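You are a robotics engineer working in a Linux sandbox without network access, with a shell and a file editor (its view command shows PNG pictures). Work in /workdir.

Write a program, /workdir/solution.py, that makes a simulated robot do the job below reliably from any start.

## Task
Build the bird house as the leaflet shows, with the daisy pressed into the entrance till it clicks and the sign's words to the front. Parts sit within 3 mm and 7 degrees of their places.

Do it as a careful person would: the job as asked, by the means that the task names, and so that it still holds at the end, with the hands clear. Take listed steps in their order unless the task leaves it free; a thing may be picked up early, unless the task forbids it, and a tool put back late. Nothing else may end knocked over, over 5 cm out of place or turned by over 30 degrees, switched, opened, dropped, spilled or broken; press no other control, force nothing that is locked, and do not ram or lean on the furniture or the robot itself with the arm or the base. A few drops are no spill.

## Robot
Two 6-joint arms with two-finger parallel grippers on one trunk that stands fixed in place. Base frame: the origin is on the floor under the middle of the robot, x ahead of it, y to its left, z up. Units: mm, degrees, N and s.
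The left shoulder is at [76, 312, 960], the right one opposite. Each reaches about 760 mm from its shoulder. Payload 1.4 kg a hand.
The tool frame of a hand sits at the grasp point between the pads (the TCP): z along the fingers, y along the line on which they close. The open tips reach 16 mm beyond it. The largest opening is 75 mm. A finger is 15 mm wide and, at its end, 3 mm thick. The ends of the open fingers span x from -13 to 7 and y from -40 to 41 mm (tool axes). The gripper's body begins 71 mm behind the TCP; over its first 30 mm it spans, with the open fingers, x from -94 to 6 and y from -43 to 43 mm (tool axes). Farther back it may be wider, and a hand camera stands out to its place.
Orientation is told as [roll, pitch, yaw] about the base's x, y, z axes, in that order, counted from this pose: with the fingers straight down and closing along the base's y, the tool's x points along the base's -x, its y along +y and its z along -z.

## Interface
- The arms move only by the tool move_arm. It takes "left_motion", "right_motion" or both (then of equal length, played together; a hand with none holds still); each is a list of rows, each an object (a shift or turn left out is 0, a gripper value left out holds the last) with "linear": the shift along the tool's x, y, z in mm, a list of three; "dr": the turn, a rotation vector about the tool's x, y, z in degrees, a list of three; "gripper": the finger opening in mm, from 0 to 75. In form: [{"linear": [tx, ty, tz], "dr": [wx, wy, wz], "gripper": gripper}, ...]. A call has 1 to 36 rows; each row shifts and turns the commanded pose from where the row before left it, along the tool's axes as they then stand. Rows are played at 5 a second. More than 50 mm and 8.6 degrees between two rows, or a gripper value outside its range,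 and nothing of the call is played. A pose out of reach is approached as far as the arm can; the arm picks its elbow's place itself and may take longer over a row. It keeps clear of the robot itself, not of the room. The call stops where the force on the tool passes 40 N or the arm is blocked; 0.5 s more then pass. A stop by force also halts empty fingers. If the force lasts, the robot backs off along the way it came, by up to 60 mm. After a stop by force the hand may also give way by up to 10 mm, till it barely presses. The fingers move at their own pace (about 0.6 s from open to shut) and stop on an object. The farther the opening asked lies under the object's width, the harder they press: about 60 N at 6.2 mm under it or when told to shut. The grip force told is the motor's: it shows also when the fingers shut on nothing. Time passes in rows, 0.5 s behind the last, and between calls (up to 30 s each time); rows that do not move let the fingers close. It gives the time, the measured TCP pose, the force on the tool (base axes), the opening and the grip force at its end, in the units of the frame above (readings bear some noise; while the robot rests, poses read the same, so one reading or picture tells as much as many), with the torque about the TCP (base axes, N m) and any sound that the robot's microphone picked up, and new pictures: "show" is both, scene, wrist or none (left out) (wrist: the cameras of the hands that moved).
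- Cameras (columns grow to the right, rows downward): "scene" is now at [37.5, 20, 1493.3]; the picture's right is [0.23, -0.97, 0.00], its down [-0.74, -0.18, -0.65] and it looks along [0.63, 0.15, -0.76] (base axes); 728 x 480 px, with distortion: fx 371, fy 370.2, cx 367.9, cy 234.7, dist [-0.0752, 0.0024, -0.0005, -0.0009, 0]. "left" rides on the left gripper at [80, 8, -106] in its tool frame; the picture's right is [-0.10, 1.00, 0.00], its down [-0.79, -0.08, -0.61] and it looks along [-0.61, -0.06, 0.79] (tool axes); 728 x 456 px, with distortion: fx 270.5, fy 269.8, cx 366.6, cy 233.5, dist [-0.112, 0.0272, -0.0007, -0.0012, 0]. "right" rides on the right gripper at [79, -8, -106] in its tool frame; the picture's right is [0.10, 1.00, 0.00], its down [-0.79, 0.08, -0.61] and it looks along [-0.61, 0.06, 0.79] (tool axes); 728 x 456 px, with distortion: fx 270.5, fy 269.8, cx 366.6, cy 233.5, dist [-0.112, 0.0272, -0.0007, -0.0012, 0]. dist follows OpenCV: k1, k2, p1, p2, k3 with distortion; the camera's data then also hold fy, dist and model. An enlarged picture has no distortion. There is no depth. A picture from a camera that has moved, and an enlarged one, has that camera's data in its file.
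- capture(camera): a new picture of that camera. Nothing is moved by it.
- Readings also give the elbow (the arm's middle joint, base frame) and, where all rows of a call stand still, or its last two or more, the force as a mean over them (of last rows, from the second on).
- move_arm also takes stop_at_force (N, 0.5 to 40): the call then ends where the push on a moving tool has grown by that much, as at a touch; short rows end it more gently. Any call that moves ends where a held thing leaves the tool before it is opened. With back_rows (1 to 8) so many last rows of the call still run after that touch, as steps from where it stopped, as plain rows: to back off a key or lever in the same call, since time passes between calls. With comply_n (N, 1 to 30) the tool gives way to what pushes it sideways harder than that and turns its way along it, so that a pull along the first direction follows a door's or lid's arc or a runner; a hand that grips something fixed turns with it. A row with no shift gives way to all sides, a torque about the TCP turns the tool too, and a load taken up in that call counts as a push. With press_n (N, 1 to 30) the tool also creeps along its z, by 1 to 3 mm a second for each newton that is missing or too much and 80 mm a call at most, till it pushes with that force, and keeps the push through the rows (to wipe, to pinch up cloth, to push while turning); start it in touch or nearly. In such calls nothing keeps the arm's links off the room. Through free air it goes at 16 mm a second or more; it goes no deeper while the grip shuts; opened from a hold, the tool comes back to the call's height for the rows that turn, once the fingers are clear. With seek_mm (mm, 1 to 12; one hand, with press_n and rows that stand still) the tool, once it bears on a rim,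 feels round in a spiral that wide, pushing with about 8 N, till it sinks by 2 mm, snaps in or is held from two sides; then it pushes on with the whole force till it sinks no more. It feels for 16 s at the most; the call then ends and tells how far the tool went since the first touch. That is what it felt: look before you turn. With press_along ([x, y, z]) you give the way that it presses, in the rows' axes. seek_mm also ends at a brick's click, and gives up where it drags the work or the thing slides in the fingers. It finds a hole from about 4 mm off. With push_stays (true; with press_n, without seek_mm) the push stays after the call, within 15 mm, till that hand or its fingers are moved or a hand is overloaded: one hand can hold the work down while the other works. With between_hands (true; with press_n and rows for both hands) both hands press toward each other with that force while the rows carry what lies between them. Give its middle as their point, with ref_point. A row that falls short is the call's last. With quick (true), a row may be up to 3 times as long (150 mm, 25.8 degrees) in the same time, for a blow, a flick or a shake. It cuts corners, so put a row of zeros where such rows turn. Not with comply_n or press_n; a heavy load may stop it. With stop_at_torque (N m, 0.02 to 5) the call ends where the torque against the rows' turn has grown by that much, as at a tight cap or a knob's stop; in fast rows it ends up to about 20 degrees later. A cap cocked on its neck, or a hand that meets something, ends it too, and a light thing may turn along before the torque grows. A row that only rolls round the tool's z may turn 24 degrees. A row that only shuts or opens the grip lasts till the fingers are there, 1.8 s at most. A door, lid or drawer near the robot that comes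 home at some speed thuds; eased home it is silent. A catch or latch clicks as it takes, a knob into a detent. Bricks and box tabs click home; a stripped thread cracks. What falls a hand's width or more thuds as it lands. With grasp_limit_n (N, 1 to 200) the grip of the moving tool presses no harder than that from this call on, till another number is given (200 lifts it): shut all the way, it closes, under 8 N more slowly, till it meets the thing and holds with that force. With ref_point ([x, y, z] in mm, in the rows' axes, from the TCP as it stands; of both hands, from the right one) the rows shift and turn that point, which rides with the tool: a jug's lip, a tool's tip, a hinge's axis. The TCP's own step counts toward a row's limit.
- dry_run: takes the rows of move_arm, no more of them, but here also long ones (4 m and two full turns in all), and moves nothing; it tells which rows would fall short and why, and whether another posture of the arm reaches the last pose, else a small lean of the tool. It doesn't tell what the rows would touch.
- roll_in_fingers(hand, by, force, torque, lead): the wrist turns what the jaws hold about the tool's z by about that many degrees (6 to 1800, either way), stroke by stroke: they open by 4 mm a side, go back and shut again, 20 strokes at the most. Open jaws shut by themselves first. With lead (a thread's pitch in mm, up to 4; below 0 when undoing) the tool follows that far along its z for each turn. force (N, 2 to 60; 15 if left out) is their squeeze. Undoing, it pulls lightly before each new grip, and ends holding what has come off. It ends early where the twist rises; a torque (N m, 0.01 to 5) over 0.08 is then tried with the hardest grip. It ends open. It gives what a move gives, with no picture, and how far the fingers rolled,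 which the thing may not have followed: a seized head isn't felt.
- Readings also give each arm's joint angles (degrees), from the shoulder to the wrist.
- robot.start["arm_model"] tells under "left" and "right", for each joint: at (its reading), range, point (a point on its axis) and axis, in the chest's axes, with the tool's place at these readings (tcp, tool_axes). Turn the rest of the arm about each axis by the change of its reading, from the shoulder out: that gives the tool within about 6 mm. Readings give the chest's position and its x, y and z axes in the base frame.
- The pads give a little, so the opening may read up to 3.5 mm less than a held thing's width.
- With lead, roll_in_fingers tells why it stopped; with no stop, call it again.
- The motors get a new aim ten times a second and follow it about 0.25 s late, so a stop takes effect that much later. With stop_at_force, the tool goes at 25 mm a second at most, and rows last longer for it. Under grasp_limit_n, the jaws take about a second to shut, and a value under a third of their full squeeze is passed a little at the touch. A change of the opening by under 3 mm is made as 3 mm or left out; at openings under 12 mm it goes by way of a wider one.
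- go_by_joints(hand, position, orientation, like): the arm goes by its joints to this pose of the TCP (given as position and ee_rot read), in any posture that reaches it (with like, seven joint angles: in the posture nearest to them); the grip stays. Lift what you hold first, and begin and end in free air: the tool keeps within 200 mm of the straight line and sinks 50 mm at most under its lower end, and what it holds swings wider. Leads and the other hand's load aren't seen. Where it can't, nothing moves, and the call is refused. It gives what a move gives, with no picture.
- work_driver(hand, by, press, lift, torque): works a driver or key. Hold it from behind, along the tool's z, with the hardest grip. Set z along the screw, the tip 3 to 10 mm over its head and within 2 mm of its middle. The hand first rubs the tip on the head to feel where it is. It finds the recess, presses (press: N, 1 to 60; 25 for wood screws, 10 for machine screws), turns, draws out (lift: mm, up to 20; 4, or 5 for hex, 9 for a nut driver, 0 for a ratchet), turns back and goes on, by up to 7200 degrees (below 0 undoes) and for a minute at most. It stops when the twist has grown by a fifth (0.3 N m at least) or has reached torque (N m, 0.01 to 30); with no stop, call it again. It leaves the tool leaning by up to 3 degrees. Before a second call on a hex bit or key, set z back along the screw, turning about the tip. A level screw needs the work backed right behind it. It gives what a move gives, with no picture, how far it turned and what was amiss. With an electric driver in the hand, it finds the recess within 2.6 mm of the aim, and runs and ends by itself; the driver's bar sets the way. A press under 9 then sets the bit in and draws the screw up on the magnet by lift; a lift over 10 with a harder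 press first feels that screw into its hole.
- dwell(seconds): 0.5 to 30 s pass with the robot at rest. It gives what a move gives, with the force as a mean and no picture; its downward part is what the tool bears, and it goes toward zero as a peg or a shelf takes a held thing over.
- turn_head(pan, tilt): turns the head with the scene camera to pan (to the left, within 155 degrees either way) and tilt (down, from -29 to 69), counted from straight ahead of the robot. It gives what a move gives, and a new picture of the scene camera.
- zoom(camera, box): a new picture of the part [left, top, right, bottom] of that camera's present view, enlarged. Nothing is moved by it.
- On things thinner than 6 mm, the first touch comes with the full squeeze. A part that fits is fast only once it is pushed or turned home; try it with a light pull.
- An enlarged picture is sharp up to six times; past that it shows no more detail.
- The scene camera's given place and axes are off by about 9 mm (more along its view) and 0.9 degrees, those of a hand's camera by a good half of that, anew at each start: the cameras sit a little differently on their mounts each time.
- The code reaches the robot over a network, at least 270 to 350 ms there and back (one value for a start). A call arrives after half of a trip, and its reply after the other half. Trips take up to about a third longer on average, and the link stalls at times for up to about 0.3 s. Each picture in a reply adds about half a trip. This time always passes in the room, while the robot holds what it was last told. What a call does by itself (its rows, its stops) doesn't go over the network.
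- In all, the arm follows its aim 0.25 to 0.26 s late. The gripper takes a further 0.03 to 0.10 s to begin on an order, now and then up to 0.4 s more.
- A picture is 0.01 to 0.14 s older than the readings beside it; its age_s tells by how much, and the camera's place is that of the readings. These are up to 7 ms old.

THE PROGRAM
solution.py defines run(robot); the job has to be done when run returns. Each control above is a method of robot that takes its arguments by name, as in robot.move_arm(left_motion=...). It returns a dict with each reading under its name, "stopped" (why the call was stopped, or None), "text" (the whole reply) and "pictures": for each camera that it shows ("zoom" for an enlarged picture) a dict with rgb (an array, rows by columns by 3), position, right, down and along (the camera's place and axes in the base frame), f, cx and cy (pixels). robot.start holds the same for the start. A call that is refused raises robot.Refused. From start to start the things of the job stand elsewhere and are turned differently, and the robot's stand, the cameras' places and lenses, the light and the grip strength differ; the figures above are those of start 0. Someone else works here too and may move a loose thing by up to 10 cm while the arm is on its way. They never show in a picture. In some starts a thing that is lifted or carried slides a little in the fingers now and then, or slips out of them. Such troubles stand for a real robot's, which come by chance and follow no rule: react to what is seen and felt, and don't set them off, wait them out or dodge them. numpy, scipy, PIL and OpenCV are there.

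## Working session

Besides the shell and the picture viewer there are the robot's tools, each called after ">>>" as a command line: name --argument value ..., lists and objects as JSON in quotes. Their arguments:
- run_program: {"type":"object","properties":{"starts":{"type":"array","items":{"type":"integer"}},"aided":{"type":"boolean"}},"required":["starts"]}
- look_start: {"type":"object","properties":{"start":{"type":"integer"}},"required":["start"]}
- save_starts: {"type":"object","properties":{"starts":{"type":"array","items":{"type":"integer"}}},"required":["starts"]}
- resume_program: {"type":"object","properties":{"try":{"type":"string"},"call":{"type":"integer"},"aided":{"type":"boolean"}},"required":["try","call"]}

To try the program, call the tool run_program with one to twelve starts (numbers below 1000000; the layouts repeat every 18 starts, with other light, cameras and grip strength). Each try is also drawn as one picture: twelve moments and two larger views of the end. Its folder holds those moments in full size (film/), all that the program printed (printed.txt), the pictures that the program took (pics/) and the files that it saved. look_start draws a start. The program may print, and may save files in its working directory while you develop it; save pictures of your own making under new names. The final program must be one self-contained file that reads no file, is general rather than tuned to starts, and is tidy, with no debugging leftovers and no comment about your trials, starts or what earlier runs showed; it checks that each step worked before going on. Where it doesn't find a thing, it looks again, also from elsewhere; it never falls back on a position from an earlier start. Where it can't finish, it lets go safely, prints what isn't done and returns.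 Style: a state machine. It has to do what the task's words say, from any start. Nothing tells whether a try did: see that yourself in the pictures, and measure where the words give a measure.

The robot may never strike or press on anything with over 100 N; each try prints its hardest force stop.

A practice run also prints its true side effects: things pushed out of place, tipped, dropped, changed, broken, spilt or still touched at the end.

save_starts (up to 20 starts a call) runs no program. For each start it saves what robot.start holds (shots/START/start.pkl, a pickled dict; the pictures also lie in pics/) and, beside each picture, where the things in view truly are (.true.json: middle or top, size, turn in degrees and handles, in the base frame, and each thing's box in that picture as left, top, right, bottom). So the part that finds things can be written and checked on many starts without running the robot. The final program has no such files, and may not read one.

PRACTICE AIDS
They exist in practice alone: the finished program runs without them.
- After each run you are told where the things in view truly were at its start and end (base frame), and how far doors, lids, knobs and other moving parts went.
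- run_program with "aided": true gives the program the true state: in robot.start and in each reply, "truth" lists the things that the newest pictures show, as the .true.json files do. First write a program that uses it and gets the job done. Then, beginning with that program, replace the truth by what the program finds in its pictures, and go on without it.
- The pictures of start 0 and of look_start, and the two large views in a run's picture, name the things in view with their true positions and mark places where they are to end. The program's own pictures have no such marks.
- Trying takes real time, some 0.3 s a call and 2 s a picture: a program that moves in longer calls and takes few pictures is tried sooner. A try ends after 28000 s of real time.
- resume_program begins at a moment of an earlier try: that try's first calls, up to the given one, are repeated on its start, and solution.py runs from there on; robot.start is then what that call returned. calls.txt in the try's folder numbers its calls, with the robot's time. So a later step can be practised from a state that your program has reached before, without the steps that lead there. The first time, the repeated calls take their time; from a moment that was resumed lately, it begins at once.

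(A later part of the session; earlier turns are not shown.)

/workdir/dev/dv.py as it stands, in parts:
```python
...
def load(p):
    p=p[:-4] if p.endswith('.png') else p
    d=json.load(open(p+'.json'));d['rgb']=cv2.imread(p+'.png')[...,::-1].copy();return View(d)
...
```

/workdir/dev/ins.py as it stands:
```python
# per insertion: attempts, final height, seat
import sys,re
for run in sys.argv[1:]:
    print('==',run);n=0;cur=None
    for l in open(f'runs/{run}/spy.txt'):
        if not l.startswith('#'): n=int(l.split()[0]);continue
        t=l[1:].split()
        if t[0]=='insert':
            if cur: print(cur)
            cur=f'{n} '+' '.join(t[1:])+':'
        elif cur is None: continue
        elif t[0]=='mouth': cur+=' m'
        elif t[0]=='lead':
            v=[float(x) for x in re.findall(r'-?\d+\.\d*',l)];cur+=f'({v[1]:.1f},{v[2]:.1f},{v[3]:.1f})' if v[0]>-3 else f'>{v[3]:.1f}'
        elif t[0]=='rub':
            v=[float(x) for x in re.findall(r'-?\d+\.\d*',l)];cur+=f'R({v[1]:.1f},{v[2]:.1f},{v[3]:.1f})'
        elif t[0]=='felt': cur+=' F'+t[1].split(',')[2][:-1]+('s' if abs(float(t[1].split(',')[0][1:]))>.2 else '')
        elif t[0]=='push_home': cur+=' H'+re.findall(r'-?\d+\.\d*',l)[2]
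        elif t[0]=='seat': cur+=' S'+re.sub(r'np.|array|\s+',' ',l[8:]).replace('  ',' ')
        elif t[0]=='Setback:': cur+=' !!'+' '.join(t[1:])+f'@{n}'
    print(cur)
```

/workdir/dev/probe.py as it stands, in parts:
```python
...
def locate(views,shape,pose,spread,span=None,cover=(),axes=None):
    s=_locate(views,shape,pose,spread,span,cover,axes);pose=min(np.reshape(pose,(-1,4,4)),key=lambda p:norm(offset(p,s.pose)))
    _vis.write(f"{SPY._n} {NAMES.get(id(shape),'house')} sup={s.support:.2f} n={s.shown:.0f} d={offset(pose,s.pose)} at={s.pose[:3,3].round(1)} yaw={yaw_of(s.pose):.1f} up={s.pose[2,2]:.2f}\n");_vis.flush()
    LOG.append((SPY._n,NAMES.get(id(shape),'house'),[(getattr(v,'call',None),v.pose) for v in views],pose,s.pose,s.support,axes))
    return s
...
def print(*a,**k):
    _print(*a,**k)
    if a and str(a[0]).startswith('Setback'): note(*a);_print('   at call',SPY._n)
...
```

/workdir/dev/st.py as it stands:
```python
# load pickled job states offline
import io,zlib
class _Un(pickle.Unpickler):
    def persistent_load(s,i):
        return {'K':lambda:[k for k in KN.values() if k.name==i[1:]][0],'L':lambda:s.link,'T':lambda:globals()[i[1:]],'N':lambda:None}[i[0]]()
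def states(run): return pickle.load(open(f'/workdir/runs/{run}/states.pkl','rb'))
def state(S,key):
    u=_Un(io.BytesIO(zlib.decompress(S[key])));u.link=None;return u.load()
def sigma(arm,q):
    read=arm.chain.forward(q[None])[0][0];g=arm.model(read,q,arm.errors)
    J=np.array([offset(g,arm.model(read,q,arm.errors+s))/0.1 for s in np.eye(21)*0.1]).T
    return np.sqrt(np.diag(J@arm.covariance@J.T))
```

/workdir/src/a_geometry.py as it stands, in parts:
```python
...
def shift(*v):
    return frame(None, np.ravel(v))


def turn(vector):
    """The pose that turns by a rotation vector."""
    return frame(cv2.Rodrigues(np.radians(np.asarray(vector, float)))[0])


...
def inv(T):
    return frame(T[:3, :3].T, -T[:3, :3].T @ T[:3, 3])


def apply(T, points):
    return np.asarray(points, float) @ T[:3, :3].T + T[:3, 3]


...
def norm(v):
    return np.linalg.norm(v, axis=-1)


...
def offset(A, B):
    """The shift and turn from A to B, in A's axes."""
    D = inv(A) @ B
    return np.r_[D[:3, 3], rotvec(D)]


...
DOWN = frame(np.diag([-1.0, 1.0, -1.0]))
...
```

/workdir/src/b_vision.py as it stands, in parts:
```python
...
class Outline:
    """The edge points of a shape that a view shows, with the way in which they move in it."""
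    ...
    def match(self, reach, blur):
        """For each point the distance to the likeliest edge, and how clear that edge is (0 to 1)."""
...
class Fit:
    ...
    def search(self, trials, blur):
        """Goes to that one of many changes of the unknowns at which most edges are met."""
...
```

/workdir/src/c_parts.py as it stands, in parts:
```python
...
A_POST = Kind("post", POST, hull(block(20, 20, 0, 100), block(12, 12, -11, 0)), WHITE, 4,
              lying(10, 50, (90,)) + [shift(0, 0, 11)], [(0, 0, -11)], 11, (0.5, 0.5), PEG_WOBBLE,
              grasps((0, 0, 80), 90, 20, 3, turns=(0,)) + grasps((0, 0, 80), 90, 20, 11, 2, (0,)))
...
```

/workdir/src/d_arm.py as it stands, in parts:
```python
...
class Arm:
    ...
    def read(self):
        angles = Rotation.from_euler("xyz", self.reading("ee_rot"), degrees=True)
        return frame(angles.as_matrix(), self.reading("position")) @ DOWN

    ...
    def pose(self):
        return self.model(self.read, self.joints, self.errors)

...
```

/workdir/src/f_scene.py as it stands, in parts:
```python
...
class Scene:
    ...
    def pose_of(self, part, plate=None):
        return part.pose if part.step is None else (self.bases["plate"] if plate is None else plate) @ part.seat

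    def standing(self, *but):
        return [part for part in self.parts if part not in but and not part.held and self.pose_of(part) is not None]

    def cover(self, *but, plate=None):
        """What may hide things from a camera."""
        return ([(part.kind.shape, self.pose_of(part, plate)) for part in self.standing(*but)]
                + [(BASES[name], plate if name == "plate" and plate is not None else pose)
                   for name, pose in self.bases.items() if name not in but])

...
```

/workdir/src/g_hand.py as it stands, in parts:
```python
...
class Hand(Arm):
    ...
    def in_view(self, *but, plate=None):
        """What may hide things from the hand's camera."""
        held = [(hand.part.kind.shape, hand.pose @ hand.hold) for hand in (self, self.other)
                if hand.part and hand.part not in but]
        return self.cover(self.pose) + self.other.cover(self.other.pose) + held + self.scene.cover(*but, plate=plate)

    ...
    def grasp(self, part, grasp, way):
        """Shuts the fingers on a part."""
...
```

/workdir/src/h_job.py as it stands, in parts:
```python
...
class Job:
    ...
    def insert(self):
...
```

```bash
cd /workdir && mkdir -p bak && cp -r src bak/src_029 && cat > dev/rp.py <<'E'
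# replay harness: job states with the recorded pictures and readings
exec(open('/workdir/dev/dv.py').read());exec(open('/workdir/dev/probe.py').read().split('_locate=')[0]);exec(open('/workdir/dev/st.py').read())
class Rec:
    def __init__(s,run):
        s.run=run;s.S,s.PL=states(run);s.lines={}
        s.notes={};n=0
        for l in open(f'/workdir/runs/{run}/spy.txt'):
            if l.startswith('#'): s.notes.setdefault(n,[]).append(l[1:].strip())
            else: n=int(l.split()[0]);s.lines[n]=l
        fs=sorted(glob.glob(f'/workdir/runs/{run}/pics/*.png'),key=lambda p:int(p.split('/')[-1].split('_')[0]));fs=[f for f in fs if '/000_' not in f]
        ns=[n for n,l in s.lines.items() if l.split()[1] in ('capture','zoom','turn_head')]
        s.files=dict(zip(ns,fs[len(fs)-len(ns):]));s.keys=list(s.S)
    def job(s,key,n=None):
        j=state(s.S,key);link=type('L',(),{})();link.latest={}
        for o in (j,j.scene,*j.hands): o.link=link
        s.at(j,key[0] if n is None else n);return j
    def at(s,j,n):
        for h in j.hands:
            ps=[p for p in s.PL if p[1]==h.name and p[0]<=n]
            if not ps: continue
            p=ps[-1];gap=float(re.search(r'gap=([\d.]+)',s.lines[p[0]]).group(1))
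            j.link.latest.update({f'{h.name}_position':p[3][:3,3],f'{h.name}_ee_rot':Rotation.from_matrix((p[3]@DOWN)[:3,:3]).as_euler('xyz',degrees=True),f'{h.name}_joint angles':np.insert(p[4],2,0),f'{h.name}_finger_gap':gap})
    def view(s,hand,n):
        v=load(s.files[n]);v.pose=hand.pose@hand.mount;v.call=n;return v
    def places(s):
        """(job, hand, views, call) of every look at a held part and its place"""
        for k,key in enumerate(s.keys):
            if key[1] in('carry','insert'):
                end=s.keys[k+1][0] if k+1<len(s.keys) else 10**6
                ns=[n for n in range(key[0]+1,min(end,max(s.lines))+1) if n in s.files and n+1 in s.files and n-1 not in s.files]
                if ns: j=s.job(key)
                for n in ns:
                    s.at(j,n);h=j.plan.arm
                    yield j,h,[s.view(h,n),s.view(h,n+1)],n+1
RUNS=['028_start21','028_start25','028_start4','028_start44','028_start6','029_start11','029_start12','029_start21','029_start25','029_start4','029_start5']
E
cat > dev/t41.py <<'E'
exec(open('/workdir/dev/rp.py').read())
_oi=Outline.__init__
BOOST=[1]
def oi(s,*a,**k):
    _oi(s,*a,**k)
    if BOOST[0]>1 and len(s.points):
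        alike=(s.normal@s.normal.T)**2
        crowd=alike**2@s.share/s.share.sum()
        w=np.minimum(crowd.max()/crowd,BOOST[0]*1.0)
        s.share=s.share*w*s.share.sum()/(s.share*w).sum()
Outline.__init__=oi
for run in sys.argv[1:]:
    R=Rec(run);print('==',run)
    for j,h,views,n in R.places():
        kind=h.part.kind
        if kind.sink<50: continue
        hand=h.pose;before=h.first_hold;cover=h.in_view(h.part)
        sight = apply(before, kind.mouth).mean(0) - h.mount[:3, 3]
        axes = hand @ turn(Y * np.degrees(np.arctan2(sight[0], sight[2])))
        out=f'{n} {kind.name[:6]} {j.plan.grasp.tilt}'
        for b in (1,4):
            BOOST[0]=b;out+=' ||'
            for d in (0,4,8):
                s=locate(views,kind.shape,shift(0,0,-d)@hand@before,(1.5,.7,.7 if d==0 else 2,.8,.8,.8),((1.5,.3),(1,.25),None,None,None,None),cover,axes)
                m=apply(inv(hand@before)@s.pose,kind.mouth).mean(0)
                out+=f' {s.support:.2f}[{m[0]:4.1f},{m[2]:4.1f}]'
        print(out,flush=True)
E
export OMP_NUM_THREADS=1; (python dev/t41.py 029_start4 029_start21 > /tmp/a0 2>&1 &  python dev/t41.py 029_start5 029_start12 > /tmp/a1 2>&1; wait); cat /tmp/a0 /tmp/a1; python dev/ins.py 029_start4 029_start21 029_start5 029_start12| grep -E "wall|gable" | cut -c1-330
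```

```text
== 029_start4
243 side w 30 || 0.89[ 0.8, 0.4] 0.79[ 0.1,-3.8] 0.78[ 0.4,-7.9] || 0.83[ 1.0, 0.4] 0.71[ 0.2,-3.8] 0.67[ 0.5,-8.0]
247 side w 30 || 0.87[ 0.8, 0.5] 0.85[-0.9,-3.9] 0.74[-0.0,-8.0] || 0.87[ 0.9, 0.5] 0.88[-0.9,-4.0] 0.61[ 0.4,-8.0]
285 side w 30 || 0.81[-0.0, 0.0] 0.88[ 0.0,-3.8] 0.85[-0.2,-7.6] || 0.87[-1.8,-1.3] 0.85[-0.0,-3.8] 0.72[ 0.3,-7.6]
289 side w 30 || 0.86[-0.0, 0.1] 0.90[-0.0,-3.7] 0.86[-0.1,-7.6] || 0.78[-0.4, 0.5] 0.82[-0.1,-3.7] 0.86[-1.7,-7.6]
293 side w 30 || 0.83[-0.0,-0.1] 0.86[ 0.4,-3.6] 0.87[ 0.1,-7.7] || 0.82[-0.2, 0.0] 0.87[ 0.2,-3.4] 0.86[ 0.1,-7.7]
297 side w 30 || 0.85[-0.0, 0.1] 0.90[ 0.0,-4.0] 0.88[-0.5,-7.5] || 0.73[-0.2, 0.3] 0.79[-0.2,-3.7] 0.84[-0.5,-7.6]
303 side w 30 || 0.81[ 0.1, 0.0] 0.85[ 0.2,-4.0] 0.84[-0.3,-7.6] || 0.65[ 0.2,-0.1] 0.84[-0.0,-3.8] 0.83[-1.3,-7.7]
307 side w 30 || 0.84[-0.0, 0.3] 0.91[ 0.1,-3.7] 0.90[-0.1,-7.6] || 0.72[-0.0, 0.4] 0.90[-0.1,-3.5] 0.87[-0.0,-7.6]
342 plain  40 || 0.76[ 0.5,-0.2] 0.51[ 0.4,-3.4] 0.49[ 0.5,-7.8] || 0.73[ 0.5,-0.2] 0.54[ 0.5,-1.1] 0.41[ 0.5,-7.9]
346 plain  40 || 0.79[ 0.5,-0.2] 0.44[ 0.3,-3.6] 0.60[ 0.5,-8.1] || 0.77[ 0.5,-0.1] 0.66[ 0.4,-0.9] 0.52[ 0.4,-8.1]
387 entran 30 || 0.91[-0.3,-0.0] 0.91[ 0.3,-3.8] 0.86[-0.6,-7.5] || 0.83[ 0.1, 0.1] 0.84[ 0.3,-3.8] 0.73[-0.6,-7.4]
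391 entran 30 || 0.85[-0.1,-0.1] 0.87[ 0.0,-3.5] 0.80[-0.1,-7.6] || 0.74[ 0.2,-0.1] 0.82[ 0.5,-4.3] 0.70[-0.1,-7.6]
397 entran 30 || 0.86[-0.5,-0.2] 0.90[ 0.1,-3.6] 0.82[-0.7,-7.5] || 0.71[-0.6,-0.1] 0.75[-1.9,-4.0] 0.72[-0.2,-8.3]
404 entran 30 || 0.86[ 0.1, 0.1] 0.90[-0.6,-3.9] 0.88[-0.6,-7.6] || 0.75[ 0.6, 0.2] 0.77[-0.9,-4.0] 0.81[-0.7,-7.5]
408 entran 30 || 0.88[-0.3, 0.0] 0.89[ 0.4,-3.8] 0.89[ 0.6,-7.8] || 0.77[-0.8, 0.0] 0.86[-1.9,-3.7] 0.85[ 0.7,-8.0]
414 entran 30 || 0.88[-0.3,-0.0] 0.88[ 0.2,-3.7] 0.87[-0.0,-7.9] || 0.78[-0.8,-0.1] 0.80[ 0.3,-3.8] 0.82[ 0.2,-8.3]
== 029_start21
274 side w 30 || 0.95[-1.0,-0.2] 0.85[ 0.1,-3.3] 0.77[ 0.2,-7.4] || 0.95[-1.0,-0.2] 0.85[ 0.9,-3.1] 0.67[-0.3,-7.7]
278 side w 30 || 0.94[-1.1,-0.2] 0.81[ 0.2,-3.3] 0.80[-0.1,-7.6] || 0.95[-1.1,-0.2] 0.85[ 1.1,-3.4] 0.72[-0.2,-7.6]
309 side w 30 || 0.95[ 1.1, 0.3] 0.79[ 0.5,-3.5] 0.67[ 0.4,-7.8] || 0.95[ 1.2, 0.3] 0.69[ 0.0,-3.8] 0.60[-0.3,-8.0]
313 side w 30 || 0.94[ 1.1, 0.3] 0.84[ 1.1,-3.3] 0.70[ 0.3,-7.8] || 0.95[ 1.1, 0.3] 0.75[ 1.3,-3.3] 0.69[ 0.4,-7.9]
325 side w 0.0 || 0.94[ 1.1, 0.3] 0.82[ 0.5,-3.6] 0.64[-0.1,-7.9] || 0.95[ 1.2, 0.3] 0.70[-0.3,-4.0] 0.62[-0.4,-8.2]
329 side w 0.0 || 0.94[ 1.0, 0.3] 0.79[ 0.4,-3.6] 0.72[ 0.5,-7.7] || 0.95[ 1.1, 0.3] 0.66[-0.5,-4.3] 0.67[ 0.5,-7.6]
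333 side w 0.0 || 0.92[ 1.1, 0.3] 0.76[-0.4,-4.1] 0.68[ 0.0,-7.9] || 0.93[ 1.1, 0.3] 0.75[-0.2,-4.3] 0.75[ 1.4,-6.9]
339 side w 0.0 || 0.90[ 0.2, 0.2] 0.79[ 0.5,-3.6] 0.66[ 0.2,-7.8] || 0.94[ 1.2, 0.3] 0.70[-0.7,-4.4] 0.70[ 1.2,-7.4]
343 side w 0.0 || 0.92[ 0.5, 0.2] 0.78[ 0.2,-3.7] 0.71[ 0.5,-7.6] || 0.93[ 1.2, 0.3] 0.65[-0.3,-4.4] 0.64[ 0.4,-7.6]
354 side w 0.0 || 0.94[ 1.1, 0.3] 0.80[ 0.5,-3.5] 0.65[ 0.2,-7.9] || 0.95[ 1.2, 0.3] 0.69[-0.2,-3.7] 0.57[ 0.3,-8.1]
358 side w 0.0 || 0.92[ 1.0, 0.3] 0.79[ 0.8,-3.5] 0.70[ 0.3,-7.9] || 0.94[ 1.1, 0.3] 0.75[ 1.2,-3.5] 0.71[ 0.5,-8.3]
362 side w 0.0 || 0.89[-0.4, 0.0] 0.75[ 0.1,-3.8] 0.71[-0.0,-8.0] || 0.90[-0.4, 0.0] 0.65[-0.0,-3.5] 0.68[-0.0,-8.1]
366 side w 0.0 || 0.90[ 0.1, 0.1] 0.78[-0.2,-3.8] 0.69[ 0.3,-7.7] || 0.94[ 1.2, 0.3] 0.70[-0.4,-3.7] 0.61[ 0.5,-7.7]
372 side w 0.0 || 0.94[ 1.1, 0.3] 0.79[ 0.2,-3.7] 0.69[ 0.1,-7.9] || 0.95[ 1.1, 0.3] 0.77[ 1.1,-3.4] 0.70[ 0.4,-8.2]
382 side w 0.0 || 0.96[ 1.0, 0.3] 0.85[ 1.0,-3.7] 0.78[ 1.1,-7.8] || 0.96[ 1.1, 0.3] 0.75[ 0.4,-3.9] 0.69[ 0.4,-8.5]
386 side w 0.0 || 0.96[ 1.0, 0.3] 0.88[ 0.3,-3.7] 0.76[ 0.5,-7.9] || 0.96[ 1.0, 0.3] 0.79[ 0.0,-3.7] 0.81[-1.3,-8.8]
390 side w 0.0 || 0.97[ 1.0, 0.3] 0.89[ 0.3,-4.0] 0.84[ 0.2,-7.9] || 0.98[ 1.1, 0.3] 0.85[ 0.3,-3.9] 0.78[ 0.2,-8.1]
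418 side w 20 || 0.94[ 0.6, 0.3] 0.82[ 0.6,-3.5] 0.74[ 0.3,-7.7] || 0.95[ 0.7, 0.3] 0.73[ 0.6,-3.6] 0.63[ 0.4,-7.8]
422 side w 20 || 0.95[ 0.6, 0.4] 0.84[ 0.4,-3.6] 0.74[ 0.4,-7.4] || 0.95[ 0.7, 0.3] 0.77[ 0.4,-3.5] 0.66[-1.2,-8.1]
426 side w 20 || 0.93[ 0.7, 0.3] 0.77[-0.9,-3.9] 0.75[ 0.8,-7.5] || 0.94[ 0.7, 0.3] 0.75[-0.8,-4.1] 0.71[ 0.9,-7.6]
465 plain  30 || 0.91[ 0.8, 0.6] 0.42[ 0.8,-2.3] 0.39[ 0.6,-8.3] || 0.91[ 0.8, 0.6] 0.93[ 0.8, 0.5] 0.36[ 0.6,-8.5]
474 plain  0.0 || 0.90[ 0.8, 0.6] 0.44[ 0.7,-3.9] 0.41[ 0.7,-8.5] || 0.91[ 0.8, 0.6] 0.40[ 0.7,-3.8] 0.36[ 0.6,-8.6]
478 plain  0.0 || 0.94[ 0.7, 0.5] 0.46[ 0.6,-1.7] 0.48[ 0.7,-7.5] || 0.93[ 0.7, 0.5] 0.88[ 0.7, 0.3] 0.45[ 0.7,-7.4]
489 plain  0.0 || 0.91[ 0.7, 0.6] 0.50[ 0.6,-1.5] 0.41[ 0.7,-8.2] || 0.90[ 0.7, 0.6] 0.93[ 0.7, 0.5] 0.35[ 0.6,-8.2]
497 plain  0.0 || 0.94[ 0.7, 0.6] 0.96[ 0.7, 0.5] 0.42[ 0.7,-8.0] || 0.94[ 0.7, 0.6] 0.96[ 0.7, 0.5] 0.36[ 0.6,-7.9]
501 plain  0.0 || 0.91[ 0.6, 0.5] 0.62[ 0.3,-1.4] 0.58[ 0.6,-8.0] || 0.90[ 0.6, 0.5] 0.63[ 0.2,-1.5] 0.59[ 0.6,-8.0]
505 plain  0.0 || 0.96[ 0.7, 0.6] 0.52[ 0.6,-3.6] 0.53[ 0.6,-8.0] || 0.96[ 0.6, 0.6] 0.47[ 0.6,-3.6] 0.49[ 0.6,-8.0]
511 plain  0.0 || 0.96[ 0.6, 0.6] 0.55[ 0.6,-4.4] 0.58[ 0.6,-8.3] || 0.96[ 0.6, 0.6] 0.96[ 0.6, 0.5] 0.53[ 0.6,-8.3]
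542 plain  40 || 0.93[ 1.0, 0.2] 0.93[ 0.9, 0.0] 0.49[ 0.9,-7.5] || 0.93[ 1.0, 0.2] 0.94[ 1.0, 0.1] 0.43[ 0.8,-7.6]
546 plain  40 || 0.94[ 0.9, 0.2] 0.94[ 0.9, 0.0] 0.50[ 0.8,-7.9] || 0.94[ 0.9, 0.2] 0.94[ 0.9, 0.1] 0.43[ 0.8,-7.9]
550 plain  40 || 0.95[ 0.9, 0.2] 0.94[ 0.9, 0.0] 0.49[ 0.9,-7.7] || 0.94[ 0.9, 0.2] 0.94[ 0.9, 0.1] 0.40[ 0.7,-7.5]
554 plain  40 || 0.93[ 0.9, 0.2] 0.90[ 0.9,-0.1] 0.52[ 0.9,-7.6] || 0.93[ 0.9, 0.2] 0.90[ 0.9, 0.0] 0.44[ 0.8,-7.6]
560 plain  40 || 0.94[ 0.9, 0.2] 0.94[ 0.8,-0.0] 0.49[ 0.8,-7.4] || 0.93[ 0.9, 0.2] 0.93[ 0.9, 0.1] 0.40[ 0.7,-7.5]
566 plain  40 || 0.93[ 0.9, 0.2] 0.94[ 0.8,-0.0] 0.49[ 0.7,-7.7] || 0.93[ 0.9, 0.2] 0.94[ 0.9, 0.1] 0.42[ 0.6,-7.7]
570 plain  40 || 0.94[ 0.8, 0.2] 0.93[ 0.8, 0.0] 0.55[ 0.8,-7.9] || 0.93[ 0.8, 0.2] 0.93[ 0.8, 0.1] 0.45[ 0.7,-8.0]
577 plain  40 || 0.94[ 0.8, 0.2] 0.94[ 0.8,-0.0] 0.48[ 0.8,-7.8] || 0.94[ 0.8, 0.2] 0.94[ 0.8, 0.0] 0.43[ 0.6,-7.1]
588 plain  0.0 || 0.93[ 0.7, 0.2] 0.93[ 0.7,-0.0] 0.49[ 0.6,-7.8] || 0.92[ 0.7, 0.2] 0.92[ 0.7, 0.0] 0.39[ 0.6,-7.9]
592 plain  0.0 || 0.94[ 0.7, 0.2] 0.94[ 0.7, 0.0] 0.53[ 0.7,-7.9] || 0.94[ 0.7, 0.2] 0.93[ 0.7, 0.1] 0.45[ 0.7,-7.9]
596 plain  0.0 || 0.94[ 0.7, 0.2] 0.94[ 0.7, 0.0] 0.51[ 0.7,-8.0] || 0.94[ 0.7, 0.2] 0.93[ 0.7, 0.1] 0.42[ 0.6,-8.1]
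602 plain  0.0 || 0.94[ 0.7, 0.2] 0.93[ 0.7, 0.0] 0.49[ 0.7,-7.7] || 0.94[ 0.7, 0.2] 0.93[ 0.7, 0.1] 0.40[ 0.4,-7.8]
608 plain  0.0 || 0.94[ 0.7, 0.2] 0.94[ 0.7, 0.0] 0.49[ 0.5,-7.8] || 0.93[ 0.7, 0.2] 0.93[ 0.7, 0.1] 0.42[ 0.5,-7.8]
651 plain  -40 || 0.77[-1.4, 0.2] 0.47[-0.1,-4.2] 0.48[-0.4,-8.2] || 0.68[-1.7, 0.2] 0.49[-0.0,-4.2] 0.47[-0.3,-8.2]
655 plain  -40 || 0.76[-1.6, 0.2] 0.49[-0.2,-4.2] 0.50[-0.5,-8.1] || 0.67[-1.6, 0.2] 0.50[-0.2,-4.1] 0.50[-0.5,-8.0]
659 plain  -40 || 0.72[-1.5, 0.2] 0.44[ 0.0,-4.2] 0.46[-0.4,-8.1] || 0.63[-0.2, 0.1] 0.46[-0.0,-4.1] 0.47[-0.3,-8.1]
== 029_start5
234 side w 30 || 0.85[ 0.1,-0.0] 0.80[ 0.3,-4.1] 0.78[ 0.3,-7.9] || 0.77[-0.6,-0.2] 0.68[-0.1,-4.1] 0.68[ 0.1,-7.9]
238 side w 30 || 0.82[-0.7,-0.2] 0.76[ 0.4,-3.9] 0.69[-0.1,-8.0] || 0.87[ 1.3, 0.2] 0.67[ 0.8,-3.9] 0.68[-0.2,-7.9]
245 side w 30 || 0.82[ 0.2,-0.0] 0.74[-0.4,-4.2] 0.66[-0.2,-8.0] || 0.88[ 1.4, 0.2] 0.71[-0.6,-4.0] 0.68[-1.6,-8.5]
251 side w 30 || 0.84[ 0.5, 0.0] 0.79[ 1.0,-3.6] 0.70[ 0.1,-7.9] || 0.86[-1.4,-0.3] 0.77[ 1.0,-3.6] 0.68[ 0.0,-7.5]
255 side w 30 || 0.85[ 0.4, 0.0] 0.77[-0.8,-4.4] 0.77[ 1.3,-7.5] || 0.86[ 0.4,-0.0] 0.76[-0.9,-4.3] 0.76[ 1.4,-7.6]
293 side w 30 || 0.87[ 0.7, 0.3] 0.81[ 0.4,-4.0] 0.74[ 0.5,-7.8] || 0.89[ 1.1,-0.1] 0.70[-0.0,-4.2] 0.66[ 0.1,-8.1]
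297 side w 30 || 0.78[-0.4,-0.4] 0.78[ 0.7,-3.5] 0.74[-1.0,-8.1] || 0.84[ 1.2,-0.1] 0.77[ 0.7,-3.5] 0.73[-1.1,-8.1]
301 side w 30 || 0.81[-0.2,-0.3] 0.79[-0.2,-4.0] 0.75[-0.3,-8.0] || 0.87[ 1.3,-0.1] 0.77[-0.0,-4.3] 0.77[-1.4,-8.2]
336 plain  30 || 0.92[-0.6, 0.8] 0.38[-0.5,-4.4] 0.40[-0.5,-8.4] || 0.92[-0.6, 0.8] 0.48[-0.0,-2.5] 0.35[-0.5,-8.4]
340 plain  30 || 0.92[-0.6, 0.8] 0.42[-0.5,-4.6] 0.44[-0.6,-8.1] || 0.92[-0.6, 0.8] 0.50[-0.1,-2.3] 0.40[-0.6,-8.1]
344 plain  30 || 0.90[-0.6, 0.8] 0.46[-0.5,-4.5] 0.46[-0.5,-8.6] || 0.91[-0.6, 0.8] 0.41[-0.5,-4.4] 0.41[-0.6,-8.7]
385 entran 30 || 0.85[-0.4, 0.0] 0.85[-0.4, 0.0] 0.35[-0.4,-7.4] || 0.85[-0.4, 0.0] 0.85[-0.4, 0.0] 0.33[-0.3,-7.5]
389 entran 30 || 0.83[-0.4, 0.0] 0.84[-0.4,-0.0] 0.36[-0.5,-8.0] || 0.83[-0.4, 0.0] 0.84[-0.4,-0.0] 0.36[-0.5,-8.0]
== 029_start12
329 side w 20 || 0.84[-1.5,-0.2] 0.78[ 0.2,-3.4] 0.71[-0.7,-7.7] || 0.86[-1.6,-0.2] 0.77[ 0.3,-3.5] 0.63[-0.7,-7.7]
333 side w 20 || 0.84[-1.5,-0.2] 0.80[ 0.2,-3.4] 0.74[-0.2,-7.5] || 0.86[-1.5,-0.2] 0.78[ 0.3,-3.5] 0.71[ 0.2,-7.5]
337 side w 20 || 0.83[-1.5,-0.2] 0.79[ 0.3,-3.5] 0.72[-0.6,-7.7] || 0.86[-1.5,-0.2] 0.77[ 0.4,-3.7] 0.67[ 0.2,-7.5]
374 side w 30 || 0.84[ 0.4, 0.2] 0.77[ 0.3,-3.9] 0.72[ 0.6,-7.8] || 0.89[ 1.6, 0.5] 0.68[ 0.4,-4.2] 0.65[ 0.6,-7.9]
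378 side w 30 || 0.81[-0.1,-0.1] 0.87[-1.1,-3.8] 0.78[ 0.3,-7.8] || 0.79[-0.1,-0.1] 0.88[-1.2,-3.7] 0.82[ 1.2,-7.2]
382 side w 30 || 0.80[-0.0,-0.0] 0.85[ 0.3,-3.9] 0.82[ 0.6,-7.8] || 0.83[-1.0,-0.7] 0.86[ 0.2,-3.9] 0.78[ 0.6,-7.8]
386 side w 30 || 0.80[-0.3, 0.0] 0.82[-0.5,-3.8] 0.76[-0.3,-8.0] || 0.80[-0.3, 0.1] 0.78[-0.6,-3.8] 0.77[-1.1,-8.4]
392 side w 30 || 0.79[-0.1,-0.1] 0.81[-0.1,-3.9] 0.72[ 0.2,-7.9] || 0.79[ 0.0,-0.2] 0.78[-0.8,-3.8] 0.75[-1.1,-8.5]
398 side w 30 || 0.83[-0.3,-0.1] 0.84[ 0.1,-3.9] 0.79[ 0.3,-7.8] || 0.81[-0.3,-0.1] 0.81[ 1.5,-4.0] 0.75[ 0.2,-7.7]
402 side w 30 || 0.82[-0.2, 0.0] 0.85[ 0.6,-3.9] 0.79[ 0.5,-7.8] || 0.82[-0.2, 0.0] 0.85[ 0.6,-3.9] 0.71[ 0.5,-7.8]
408 side w 30 || 0.82[-0.3,-0.1] 0.82[-0.4,-3.8] 0.75[ 0.2,-7.7] || 0.83[-0.3,-0.1] 0.78[-0.3,-3.9] 0.76[-1.2,-8.4]
414 side w 30 || 0.79[-0.3,-0.0] 0.79[-0.1,-3.9] 0.76[ 0.7,-7.8] || 0.80[-0.4, 0.0] 0.77[ 1.1,-4.0] 0.72[ 0.7,-7.8]
419 side w 30 || 0.80[-0.2,-0.1] 0.82[-0.3,-3.8] 0.78[ 0.2,-7.8] || 0.80[-0.1,-0.2] 0.74[-0.5,-3.8] 0.70[ 0.6,-7.8]
425 side w 30 || 0.78[-0.2,-0.1] 0.82[ 0.1,-3.9] 0.75[-0.7,-8.3] || 0.77[-0.3,-0.0] 0.79[ 0.1,-3.9] 0.74[-0.5,-8.5]
431 side w 30 || 0.83[-0.2,-0.1] 0.80[ 0.0,-3.9] 0.81[ 0.7,-7.7] || 0.83[-0.2,-0.2] 0.75[-0.8,-3.9] 0.79[ 0.7,-7.8]
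468 plain  30 || 0.84[ 0.0, 0.4] 0.84[ 0.0, 0.4] 0.41[ 0.0,-7.7] || 0.84[ 0.0, 0.4] 0.84[ 0.0, 0.4] 0.37[ 0.0,-7.7]
472 plain  30 || 0.84[-0.0, 0.4] 0.56[ 0.0,-4.2] 0.49[-0.0,-6.9] || 0.84[-0.0, 0.4] 0.83[ 0.0, 0.4] 0.44[-0.2,-7.2]
476 plain  30 || 0.85[ 0.0, 0.4] 0.43[-0.0,-4.2] 0.54[-0.0,-7.9] || 0.86[ 0.0, 0.4] 0.84[ 0.0, 0.4] 0.51[-0.0,-8.0]
513 entran 30 || 0.80[-0.7,-0.3] 0.76[-0.4,-3.8] 0.74[ 0.2,-7.5] || 0.79[-0.7,-0.4] 0.73[-0.3,-4.2] 0.72[ 0.2,-7.5]
517 entran 30 || 0.73[-0.7,-0.4] 0.70[-0.6,-3.7] 0.63[-0.7,-7.9] || 0.73[-0.8,-0.5] 0.68[-0.6,-3.7] 0.60[-1.0,-8.3]
521 entran 30 || 0.77[-1.0,-0.2] 0.72[-0.8,-3.7] 0.72[-0.0,-7.9] || 0.73[-1.0,-0.2] 0.69[-0.7,-3.7] 0.70[-0.1,-8.0]
243 side wall 4 L4/30: m(0.1,-0.3,-3.1)>-5.3 H4.3 S ( True_, ([-0. , -0. , 0.2, 0. , -0.8, -0.1]))  m
285 side wall 5 L4/30: m m m(7.0,-3.5,5.9)R(9.6,-3.7,5.5) F5.9 m F6.3 F6.3 m F6.7(-0.5,0.5,-5.3)>-7.8 H1.6 S ( True_, ([-0.1, 0.1, 0.1, -0.5, -0.8, -0.6]))  m
342 plain gable 6 L71/40: m(-0.3,0.3,-1.0)>-5.1 H2.4 S ( True_, ([ 0.3, -0. , 0.1, 0.2, 0.1, -0.7]))  m
387 entrance gable 7 L4/30: m(-0.7,0.2,-0.4)R(0.0,2.5,-0.4) F-0.4 m F-0.5(-0.7,0.2,0.0)R(-0.1,-1.3,-2.3) F-0.4s m F0.3 F0.3 m F0.2(0.4,2.0,-0.4)R(1.1,3.8,0.2) F0.2 m F0.0(-0.1,-0.4,-3.3)>-5.5 H1.5 S ( True_, ([-0.2, 0.1, 0.3, 0. , -0.7, -0.5]))  m
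274 side wall 4 L4/30: m(0.6,0.4,-2.4)>-3.9 H6.3 S ( True_, ([ 0.1, 0.1, 0.1, -0.1, 0.2, -0.2]))  m
309 side wall 5 L4/30: !!the plate or board is not where it was.@313 m
325 side wall 5 L4/0.0: m m(7.5,-3.6,2.3)R(10.4,-4.2,1.8) F2.3 m F2.4 F2.4 !!the plate or board is not where it was.@343 m
354 side wall 5 L4/0.0: m m m(3.2,-0.6,0.4)R(8.1,-4.2,0.3) F0.4 !!the plate or board is not where it was.@372 m
382 side wall None L4/0.0: m m(-0.6,0.3,-2.7)>-5.2 H1.1 S ( True_, ([-0.1, 0.3, -0.1, -0. , -0.3, 0.4]))  m
418 side wall 5 L4/20: m m(-0.6,-0.4,-3.3)>-5.8 H0.4 S ( True_, ([-0. , 0.1, 0. , -0.2, -0.1, -0.9]))  !!the plate or board is not where it was.@465 m
474 plain gable 6 L71/0.0: !!the plate or board is not where it was.@478 !!the plate or board is not where it was.@489 m
497 plain gable None L71/0.0: m m(1.3,-0.5,-0.3)R(0.8,-1.9,-0.3) F-0.3 m F-0.3(-0.7,-0.1,-2.0)>-5.4 H0.6 S ( False_, ([-0.3, 0.3, 0.3, 2.3, -0.2, -0.1]))  S ( False_, ([-0.3, 0.4, 0.2, 2.4, -0.2, 0.1]))  m
542 plain gable 6 L71/40: m m m(-0.4,-2.3,2.3)R(-1.9,-4.6,1.5) F2.3 m F2.3(-0.2,-0.8,0.2)R(-2.2,-4.2,-0.5) F2.4 m F5.5 F5.5 m F5.5(-2.4,0.0,0.5)R(-1.3,-2.9,-0.5) F5.5 !!the plate or board is not where it was.@577 m
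588 plain gable 6 L71/0.0: m m(-1.9,-3.2,2.3)R(-4.5,-4.9,1.7) F2.3 m F2.4(-1.1,-1.8,-0.0)R(-2.6,-3.0,-0.5) F2.4 m F1.8(0.0,0.2,-4.3)>-7.2 H-0.2 S ( False_, ([-0.9, 0. , 0.3, -0.8, -1.1, 0.5]))  S False  !!the plain gable is not to be seen in its place.@633 m
651 plain gable 6 L4/-40: m m(0.5,-1.1,-2.6)>-4.3 H8.4 S False  S False  !!the plain gable is not to be seen in its place.@685
234 side wall 4 L4/30: m(3.7,-3.1,1.3)R(5.1,-3.9,1.0) F1.3 m F1.3(4.8,-2.4,0.2)R(6.9,-4.5,0.3) F1.5s m F1.4s F1.4s m F1.4s(-0.5,-0.7,-2.9)>-5.2 H-0. S ( True_, ([-0.1, 0.2, 0.2, -0.2, -0.8, 0.3]))  m
293 side wall 5 L4/30: m m(0.4,-0.6,-2.3)>-4.8 H1.4 S ( True_, ([-0.1, 0.1, 0.2, -0.5, -0.9, 0.1]))  m
336 plain gable 6 L71/30: m m(0.3,0.1,-1.3)>-5.6 H2.2 S ( True_, ([ 0.5, 0.7, -0.1, 0.2, 0.2, -0.8]))  m
385 entrance gable 7 L71/30: m(-1.9,0.3,-2.8)>-4.0 H2.7 S ( True_, ([-0.3, -0.7, 0.3, 0.2, 0. , -0.6]))  m
329 side wall 4 L4/20: m m(-0.9,-0.2,-3.2)>-7.1 H2.7 S ( True_, ([ 0.2, -0.2, 0.3, 0.1, -0.2, -0.1]))  m
374 side wall 5 L4/30: m m m(7.5,-3.7,4.0)R(10.8,-6.6,3.8) F4.0 m F3.7(1.4,-1.2,0.7)R(5.2,-3.3,-0.0) F4.5s m F4.6 F4.6 m F4.7(2.0,-2.1,-0.5)R(6.6,-4.6,-0.2) F4.2 m F3.9(4.3,-3.5,0.7)R(6.2,-3.9,0.4) F4.4s m F4.7 F4.7 m F4.6(1.4,-0.5,-0.4)R(8.8,-4.9,-0.2) F4.2 m F3.4(1.8,-1.6,0.4)R(3.9,-3.0,0.0) F3.8s m F4.4s(0.2,-0.9,-2.5)>-4.9 H
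468 plain gable 6 L71/30: m m(0.5,0.2,-3.9)>-7.3 H1. S ( True_, ([ 0. , 0.2, -0.4, 0.3, 0.3, -0.3]))  m
513 entrance gable 7 L4/30: m m(0.4,-0.1,-3.0)>-5.3 H1.7 S ( True_, ([-0.2, 0.1, 0.3, -0. , -0.5, -0.2]))  m
```

```bash
cd /workdir && python dev/ins.py 025_start1 025_start3 025_start7 025_start8 028_start21 028_start25 028_start4 028_start44 028_start6 029_start11 029_start12 029_start21 029_start25 029_start4 029_start5 > /tmp/ins.txt; python - <<'E'
import re,collections
d=collections.defaultdict(list)
for l in open('/tmp/ins.txt'):
    m=re.match(r'(\d+) (.*?) (\d+|None) ([LR])(\d+)/(-?[\d.]+):(.*)',l)
    if not m: continue
    t=m.group(7).split(' S')[0]
    n=len(re.findall(r'(?<!R)\(-?\d',t));ok=' H' in t or m.group(2)=='daisy'
    d[m.group(2),m.group(3),m.group(5)].append(f"{n}{'r' if re.search(r'R[(][^)]*[)] H',t) else ''}{'' if ok else 'x'}")
for k in sorted(d): print(k,' '.join(d[k]))
E
```

```text
('bird', '13', '14') 1 1 1
('bird', '13', '53') 2 1 4 4 1 4 1 1r 1
('bird', 'None', '53') 2
('daisy', '8', '30') 1 1 9 1 1 1 1 1
('daisy', 'None', '30') 0 0 0 0
('entrance gable', '7', '4') 1 2 1 1 1 4
('entrance gable', '7', '71') 2 1 1 1 1
('fence', '10', '64') 1 1 1 1r 1 1
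('fence', '11', '5') 1 2 1 1 1r
('fence', '11', '64') 1
('fence', 'None', '5') 5 3
('plain gable', '6', '4') 1 1
('plain gable', '6', '71') 1 3 1 3 2 1 1 0x 3x 3 3 1 1
('plain gable', 'None', '71') 2
('post', '0', '20') 1 1 2 1 1 2 1 1 0x 2x 2 2r 1 1r 1
('post', '1', '20') 1 1 1 2 1 1 1 3 1r 1 3 1 1
('post', '2', '20') 1 1 3 2 1 11 2 1 1 1 1 1r 1r 1r
('post', '3', '20') 1 1 1 1 1 7 2 1 1 1r 1 1 1 2r
('post', 'None', '20') 1
('roof', '12', '14') 1 1 1 1 1 1
('side wall', '4', '4') 1 1 1 1 1 1 1 3 1 1 4r 1 3
('side wall', '5', '4') 1 1 1 1 1 13x 5 1 2 7 0x 1x 1x 1 1 2 1
('side wall', 'None', '4') 1
('sign', '9', '48') 1 1 3
('sign', '9', '6') 10 1 2 3 1
```

```bash
cd /workdir && python dev/show.py 029_start12 373 374 377 378 raw
```

```text
(no output)
```

View /workdir/dev/v.png

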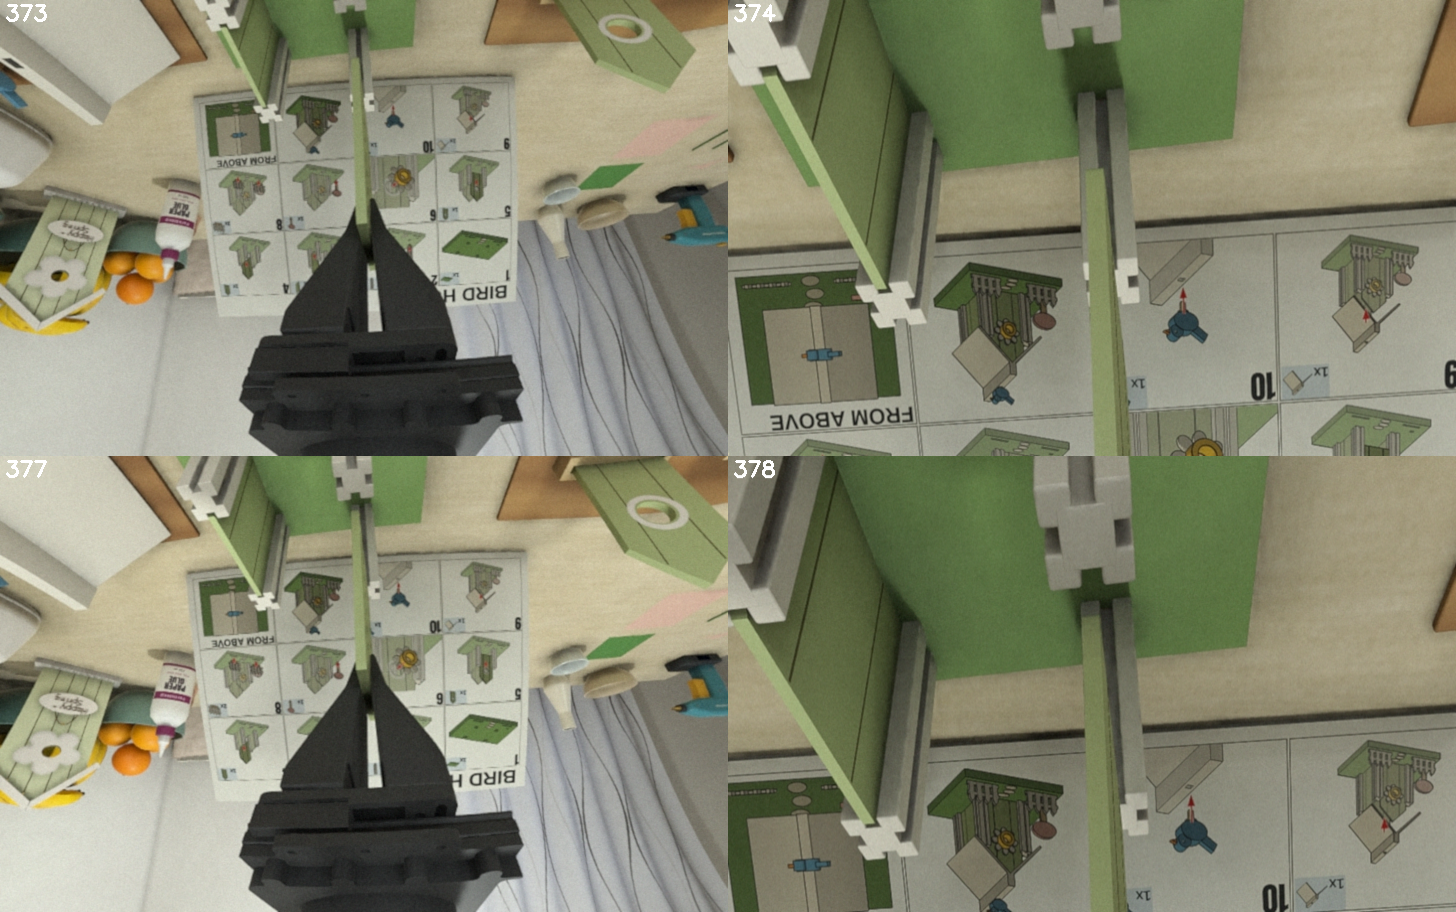

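```bash
cd /workdir && cat >> dev/rp.py <<'E'
def inspections(R):
    """(job before the survey with its new bases, the house's view, call)"""
    L=pickle.load(open(f'/workdir/runs/{R.run}/log.pkl','rb'))
    for k,key in enumerate(R.keys[:-1]):
        if key[1]=='survey' and R.keys[k+1][1]=='choose':
            j=R.job(key);after=state(R.S,R.keys[k+1])
            if not any(p.step is not None for p in j.scene.parts): continue
            j.scene.bases=after.scene.bases
            for p,q in zip(j.scene.parts,after.scene.parts):
                if p.step is None: p.pose,p.step,p.seat=q.pose,q.step,q.seat
            es=[e for e in L if key[0]<e[0]<=R.keys[k+1][0] and e[6] is not None]
            if es:
                v=load(R.files[es[0][2][0][0]]);v.pose=es[0][2][0][1];yield j,v,es[0][0]
E
cat > dev/t42.py <<'E'
exec(open('/workdir/dev/rp.py').read())
for run in sys.argv[1:]:
    R=Rec(run);print('==',run)
    for j,view,n in inspections(R):
        sc=j.scene;out=f'{n}'
        for part in sorted((p for p in sc.standing() if p.step is not None),key=lambda p:p.step):
            pose=sc.pose_of(part);cover=sc.cover(part)
            a=locate([view], part.kind.shape, pose, np.array(part.kind.wobble) * 2, None, cover, pose)
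            out+=f' |{part.step}:{a.support*100:.0f}'
            if part.kind is A_POST and a.support<0.8:
                b=locate([view], part.kind.shape, pose, (1,1,1,4,4,4), (None,None,None,(6,0.5),(6,0.5),None), cover, pose)
                out+=f'>{b.support*100:.0f}({norm(offset(pose,b.pose)[3:5]):.1f})'
            elif a.shown<20: out+='?'
        print(out,flush=True)
E
export OMP_NUM_THREADS=1; (python dev/t42.py 029_start4 029_start21 > /tmp/a0 2>&1 &  python dev/t42.py 029_start25 028_start6 029_start5 > /tmp/a1 2>&1; wait); cat /tmp/a0 /tmp/a1 | cut -c1-230
```

```text
== 029_start4
90 |3:71>71(0.1)
115 |3:87
151 |0:88 |3:90
190 |0:90 |1:86 |3:90
230 |0:90 |1:86 |2:96 |3:91
274 |0:90 |1:87 |2:96 |3:90 |4:85?
331 |0:90 |1:88 |2:96 |3:88 |4:84? |5:87
375 |0:82 |1:76>75(0.5) |2:96 |3:87 |4:84? |5:87 |6:77
440 |0:87 |1:84 |2:96 |3:88 |4:84? |5:86 |6:83 |7:82
498 |0:88 |1:83 |2:96 |3:85 |4:86? |5:84 |6:85 |7:77 |8:83
534 |0:90 |1:83 |2:96 |3:85 |4:86? |5:85 |6:82 |7:77 |8:84 |9:89
575 |0:92 |1:82 |2:97 |3:84 |4:87? |5:86 |6:78 |7:76 |8:83 |9:86 |10:76
610 |0:91 |1:83 |2:96 |3:84 |4:86? |5:88 |6:80 |7:76 |8:87 |9:88 |10:76 |11:79
653 |0:0>0(0.0) |1:0>0(0.0) |2:96 |3:75>74(0.5) |4:0? |5:0? |6:0? |7:44? |8:87 |9:87 |10:77 |11:81 |12:63
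693 |0:0>0(0.0) |1:0>0(0.0) |2:96 |3:73>74(0.4) |4:0? |5:0? |6:0? |7:44? |8:88 |9:88 |10:78 |11:81 |12:61 |13:24
755 |0:0>0(0.0) |1:0>0(0.0) |2:97 |3:71>71(0.1) |4:0? |5:0? |6:0? |7:49? |8:87 |9:89 |10:77 |11:81 |12:59
829 |0:0>0(0.0) |1:0>0(0.0) |2:98 |3:79>78(1.0) |4:0? |5:0? |6:0? |7:54? |8:89 |9:88 |10:77 |11:83 |12:56
870 |0:0>0(0.0) |1:0>0(0.0) |2:97 |3:73>72(0.4) |4:0? |5:0? |6:0? |7:44? |8:88 |9:88 |10:77 |11:81 |12:57
928 |0:0>0(0.0) |1:0>0(0.0) |2:98 |3:73>73(0.4) |4:0? |5:0? |6:0? |7:47? |8:85 |9:89 |10:76 |11:80 |12:55
970 |0:0>0(0.0) |1:0>0(0.0) |2:98 |3:76>76(0.5) |4:0? |5:0? |6:0? |7:47? |8:91 |9:88 |10:76 |11:80 |12:53
== 029_start21
93 |3:83
112 |3:85
140 |3:86
190 |0:92 |3:90
228 |0:96 |1:86 |3:90
264 |0:95 |1:88 |2:96 |3:89
299 |0:58>84(6.2) |1:89 |2:68>93(5.0) |3:89 |4:87
321 |0:55>80(6.2) |1:87 |2:63>93(5.0) |3:91 |4:86
350 |0:59>86(6.0) |1:84 |2:63>92(4.6) |3:91 |4:89
379 |0:60>80(6.3) |1:84 |2:63>88(4.5) |3:91 |4:86
407 |0:61>83(6.2) |1:84 |2:65>88(4.5) |3:90 |4:80
453 |0:61>86(6.4) |1:84 |2:62>84(4.2) |3:90 |4:75 |5:98
470 |0:61>86(6.1) |1:84 |2:59>83(4.2) |3:91 |4:78 |5:97
485 |0:61>86(6.2) |1:84 |2:62>84(4.2) |3:90 |4:77 |5:91
494 |0:61>86(6.2) |1:84 |2:62>83(4.2) |3:90 |4:77 |5:97
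530 |0:62>86(6.2) |1:84 |2:61>84(4.2) |3:90 |4:73 |5:92
584 |0:48>85(5.4) |1:84 |2:70>95(4.3) |3:90 |4:83 |5:93
640 |0:52>45(2.6) |1:71>69(0.3) |2:65>93(4.3) |3:90 |4:82 |5:79
== 029_start25
90 |3:95
116 |3:82
158 |0:80>80(0.2) |3:91
211 |0:80>80(0.2) |1:88 |3:90
245 |0:74>74(0.2) |1:87 |2:83 |3:89
328 |0:74>74(0.1) |1:87 |2:83 |3:91 |4:85
376 |0:77>76(0.1) |1:85 |2:82 |3:96 |4:85 |5:97
441 |0:83 |1:92 |2:83 |3:96 |4:70 |5:92 |6:69
488 |0:81 |1:84 |2:92 |3:95 |4:85 |5:97 |6:67 |7:83
544 |0:83 |1:84 |2:59>86(3.6) |3:29>79(4.8) |4:93 |5:97 |6:66 |7:32
583 |0:35>41(4.9) |1:57>73(3.1) |2:14>14(1.1) |3:77>78(0.6) |4:11 |5:89 |6:27 |7:11
611 |1:49>72(3.2) |3:80>79(0.6) |4:13 |5:77 |7:11
639 |1:50>73(3.2) |3:80 |4:12 |5:77 |7:11
678 |0:83 |1:89 |3:96 |5:96 |6:70
691 |0:81 |1:89 |3:96 |5:96 |6:68
711 |0:82 |1:90 |3:96 |5:96 |6:69
== 028_start6
85 |3:77>78(0.3)
117 |3:85
154 |0:94 |3:84
199 |0:94 |1:76>76(0.3) |3:85
241 |0:93 |1:79>79(0.3) |2:89 |3:88
297 |0:82 |1:78>78(0.3) |2:89 |3:88 |4:84?
349 |0:83 |1:77>76(0.1) |2:89 |3:88 |4:84? |5:91
387 |0:88 |1:79>79(0.2) |2:94 |3:85 |4:85? |5:76 |6:68
432 |0:90 |1:77>76(0.2) |2:93 |3:83 |4:84? |5:86 |6:67 |7:82
486 |0:88 |1:79>79(0.1) |2:94 |3:83 |4:86? |5:84 |6:67 |7:79 |8:79
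534 |0:88 |1:79>81(0.1) |2:95 |3:83 |4:87? |5:87 |6:68 |7:78 |8:82 |9:86
579 |0:87 |1:80 |2:94 |3:83 |4:87? |5:87 |6:68 |7:78 |8:83 |9:86
613 |0:89 |1:78>79(0.1) |2:95 |3:83 |4:86? |5:88 |6:69 |7:78 |8:85 |9:85 |10:79
657 |0:90 |1:76>74(0.2) |2:94 |3:83 |4:86? |5:88 |6:68 |7:79 |8:81 |9:87 |10:79 |11:80
688 |0:0>0(0.0) |1:0>0(0.0) |2:97 |3:82 |4:0? |5:0? |6:0? |7:46? |8:86 |9:85 |10:79 |11:82 |12:70
737 |0:0>0(0.0) |1:0>0(0.0) |2:97 |3:82 |4:0? |5:0? |6:0? |7:49? |8:87 |9:85 |10:78 |11:82 |12:71 |13:90
== 029_start5
96 |3:89
123 |3:88
157 |0:80>80(0.3) |3:90
188 |0:80>80(0.3) |1:87 |3:91
224 |0:79>79(0.3) |1:87 |2:78>78(0.2) |3:91
283 |0:73>69(0.4) |1:87 |2:76>76(0.1) |3:90 |4:89
326 |0:71>72(0.4) |1:87 |2:75>75(0.1) |3:91 |4:89 |5:77
370 |0:80>80(0.1) |1:83 |2:82 |3:92 |4:90 |5:86 |6:80
417 |0:82 |1:88 |2:81 |3:91 |4:91 |5:89 |6:85 |7:83
475 |0:89 |1:87 |2:72>72(0.5) |3:88 |4:91 |5:91 |6:85 |7:79 |8:83
531 |0:92 |1:84 |2:77>77(0.5) |3:90 |4:88 |5:82 |6:84 |7:80 |8:87 |9:89
565 |0:93 |1:88 |2:79>80(0.5) |3:90 |4:88 |5:89 |6:84 |7:82 |8:87 |9:88 |10:81
599 |0:93 |1:86 |2:80 |3:89 |4:89 |5:82 |6:85 |7:82 |8:85 |9:88 |10:82 |11:88
637 |0:0>0(0.0) |1:0>0(0.0) |2:99 |3:88 |4:0? |5:0? |6:0? |7:44? |8:87 |9:90 |10:83 |11:86 |12:70
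673 |0:0>0(0.0) |1:0>0(0.0) |2:94 |3:88 |4:0? |5:0? |6:0? |7:48? |8:86 |9:90 |10:82 |11:86 |12:69 |13:92
```

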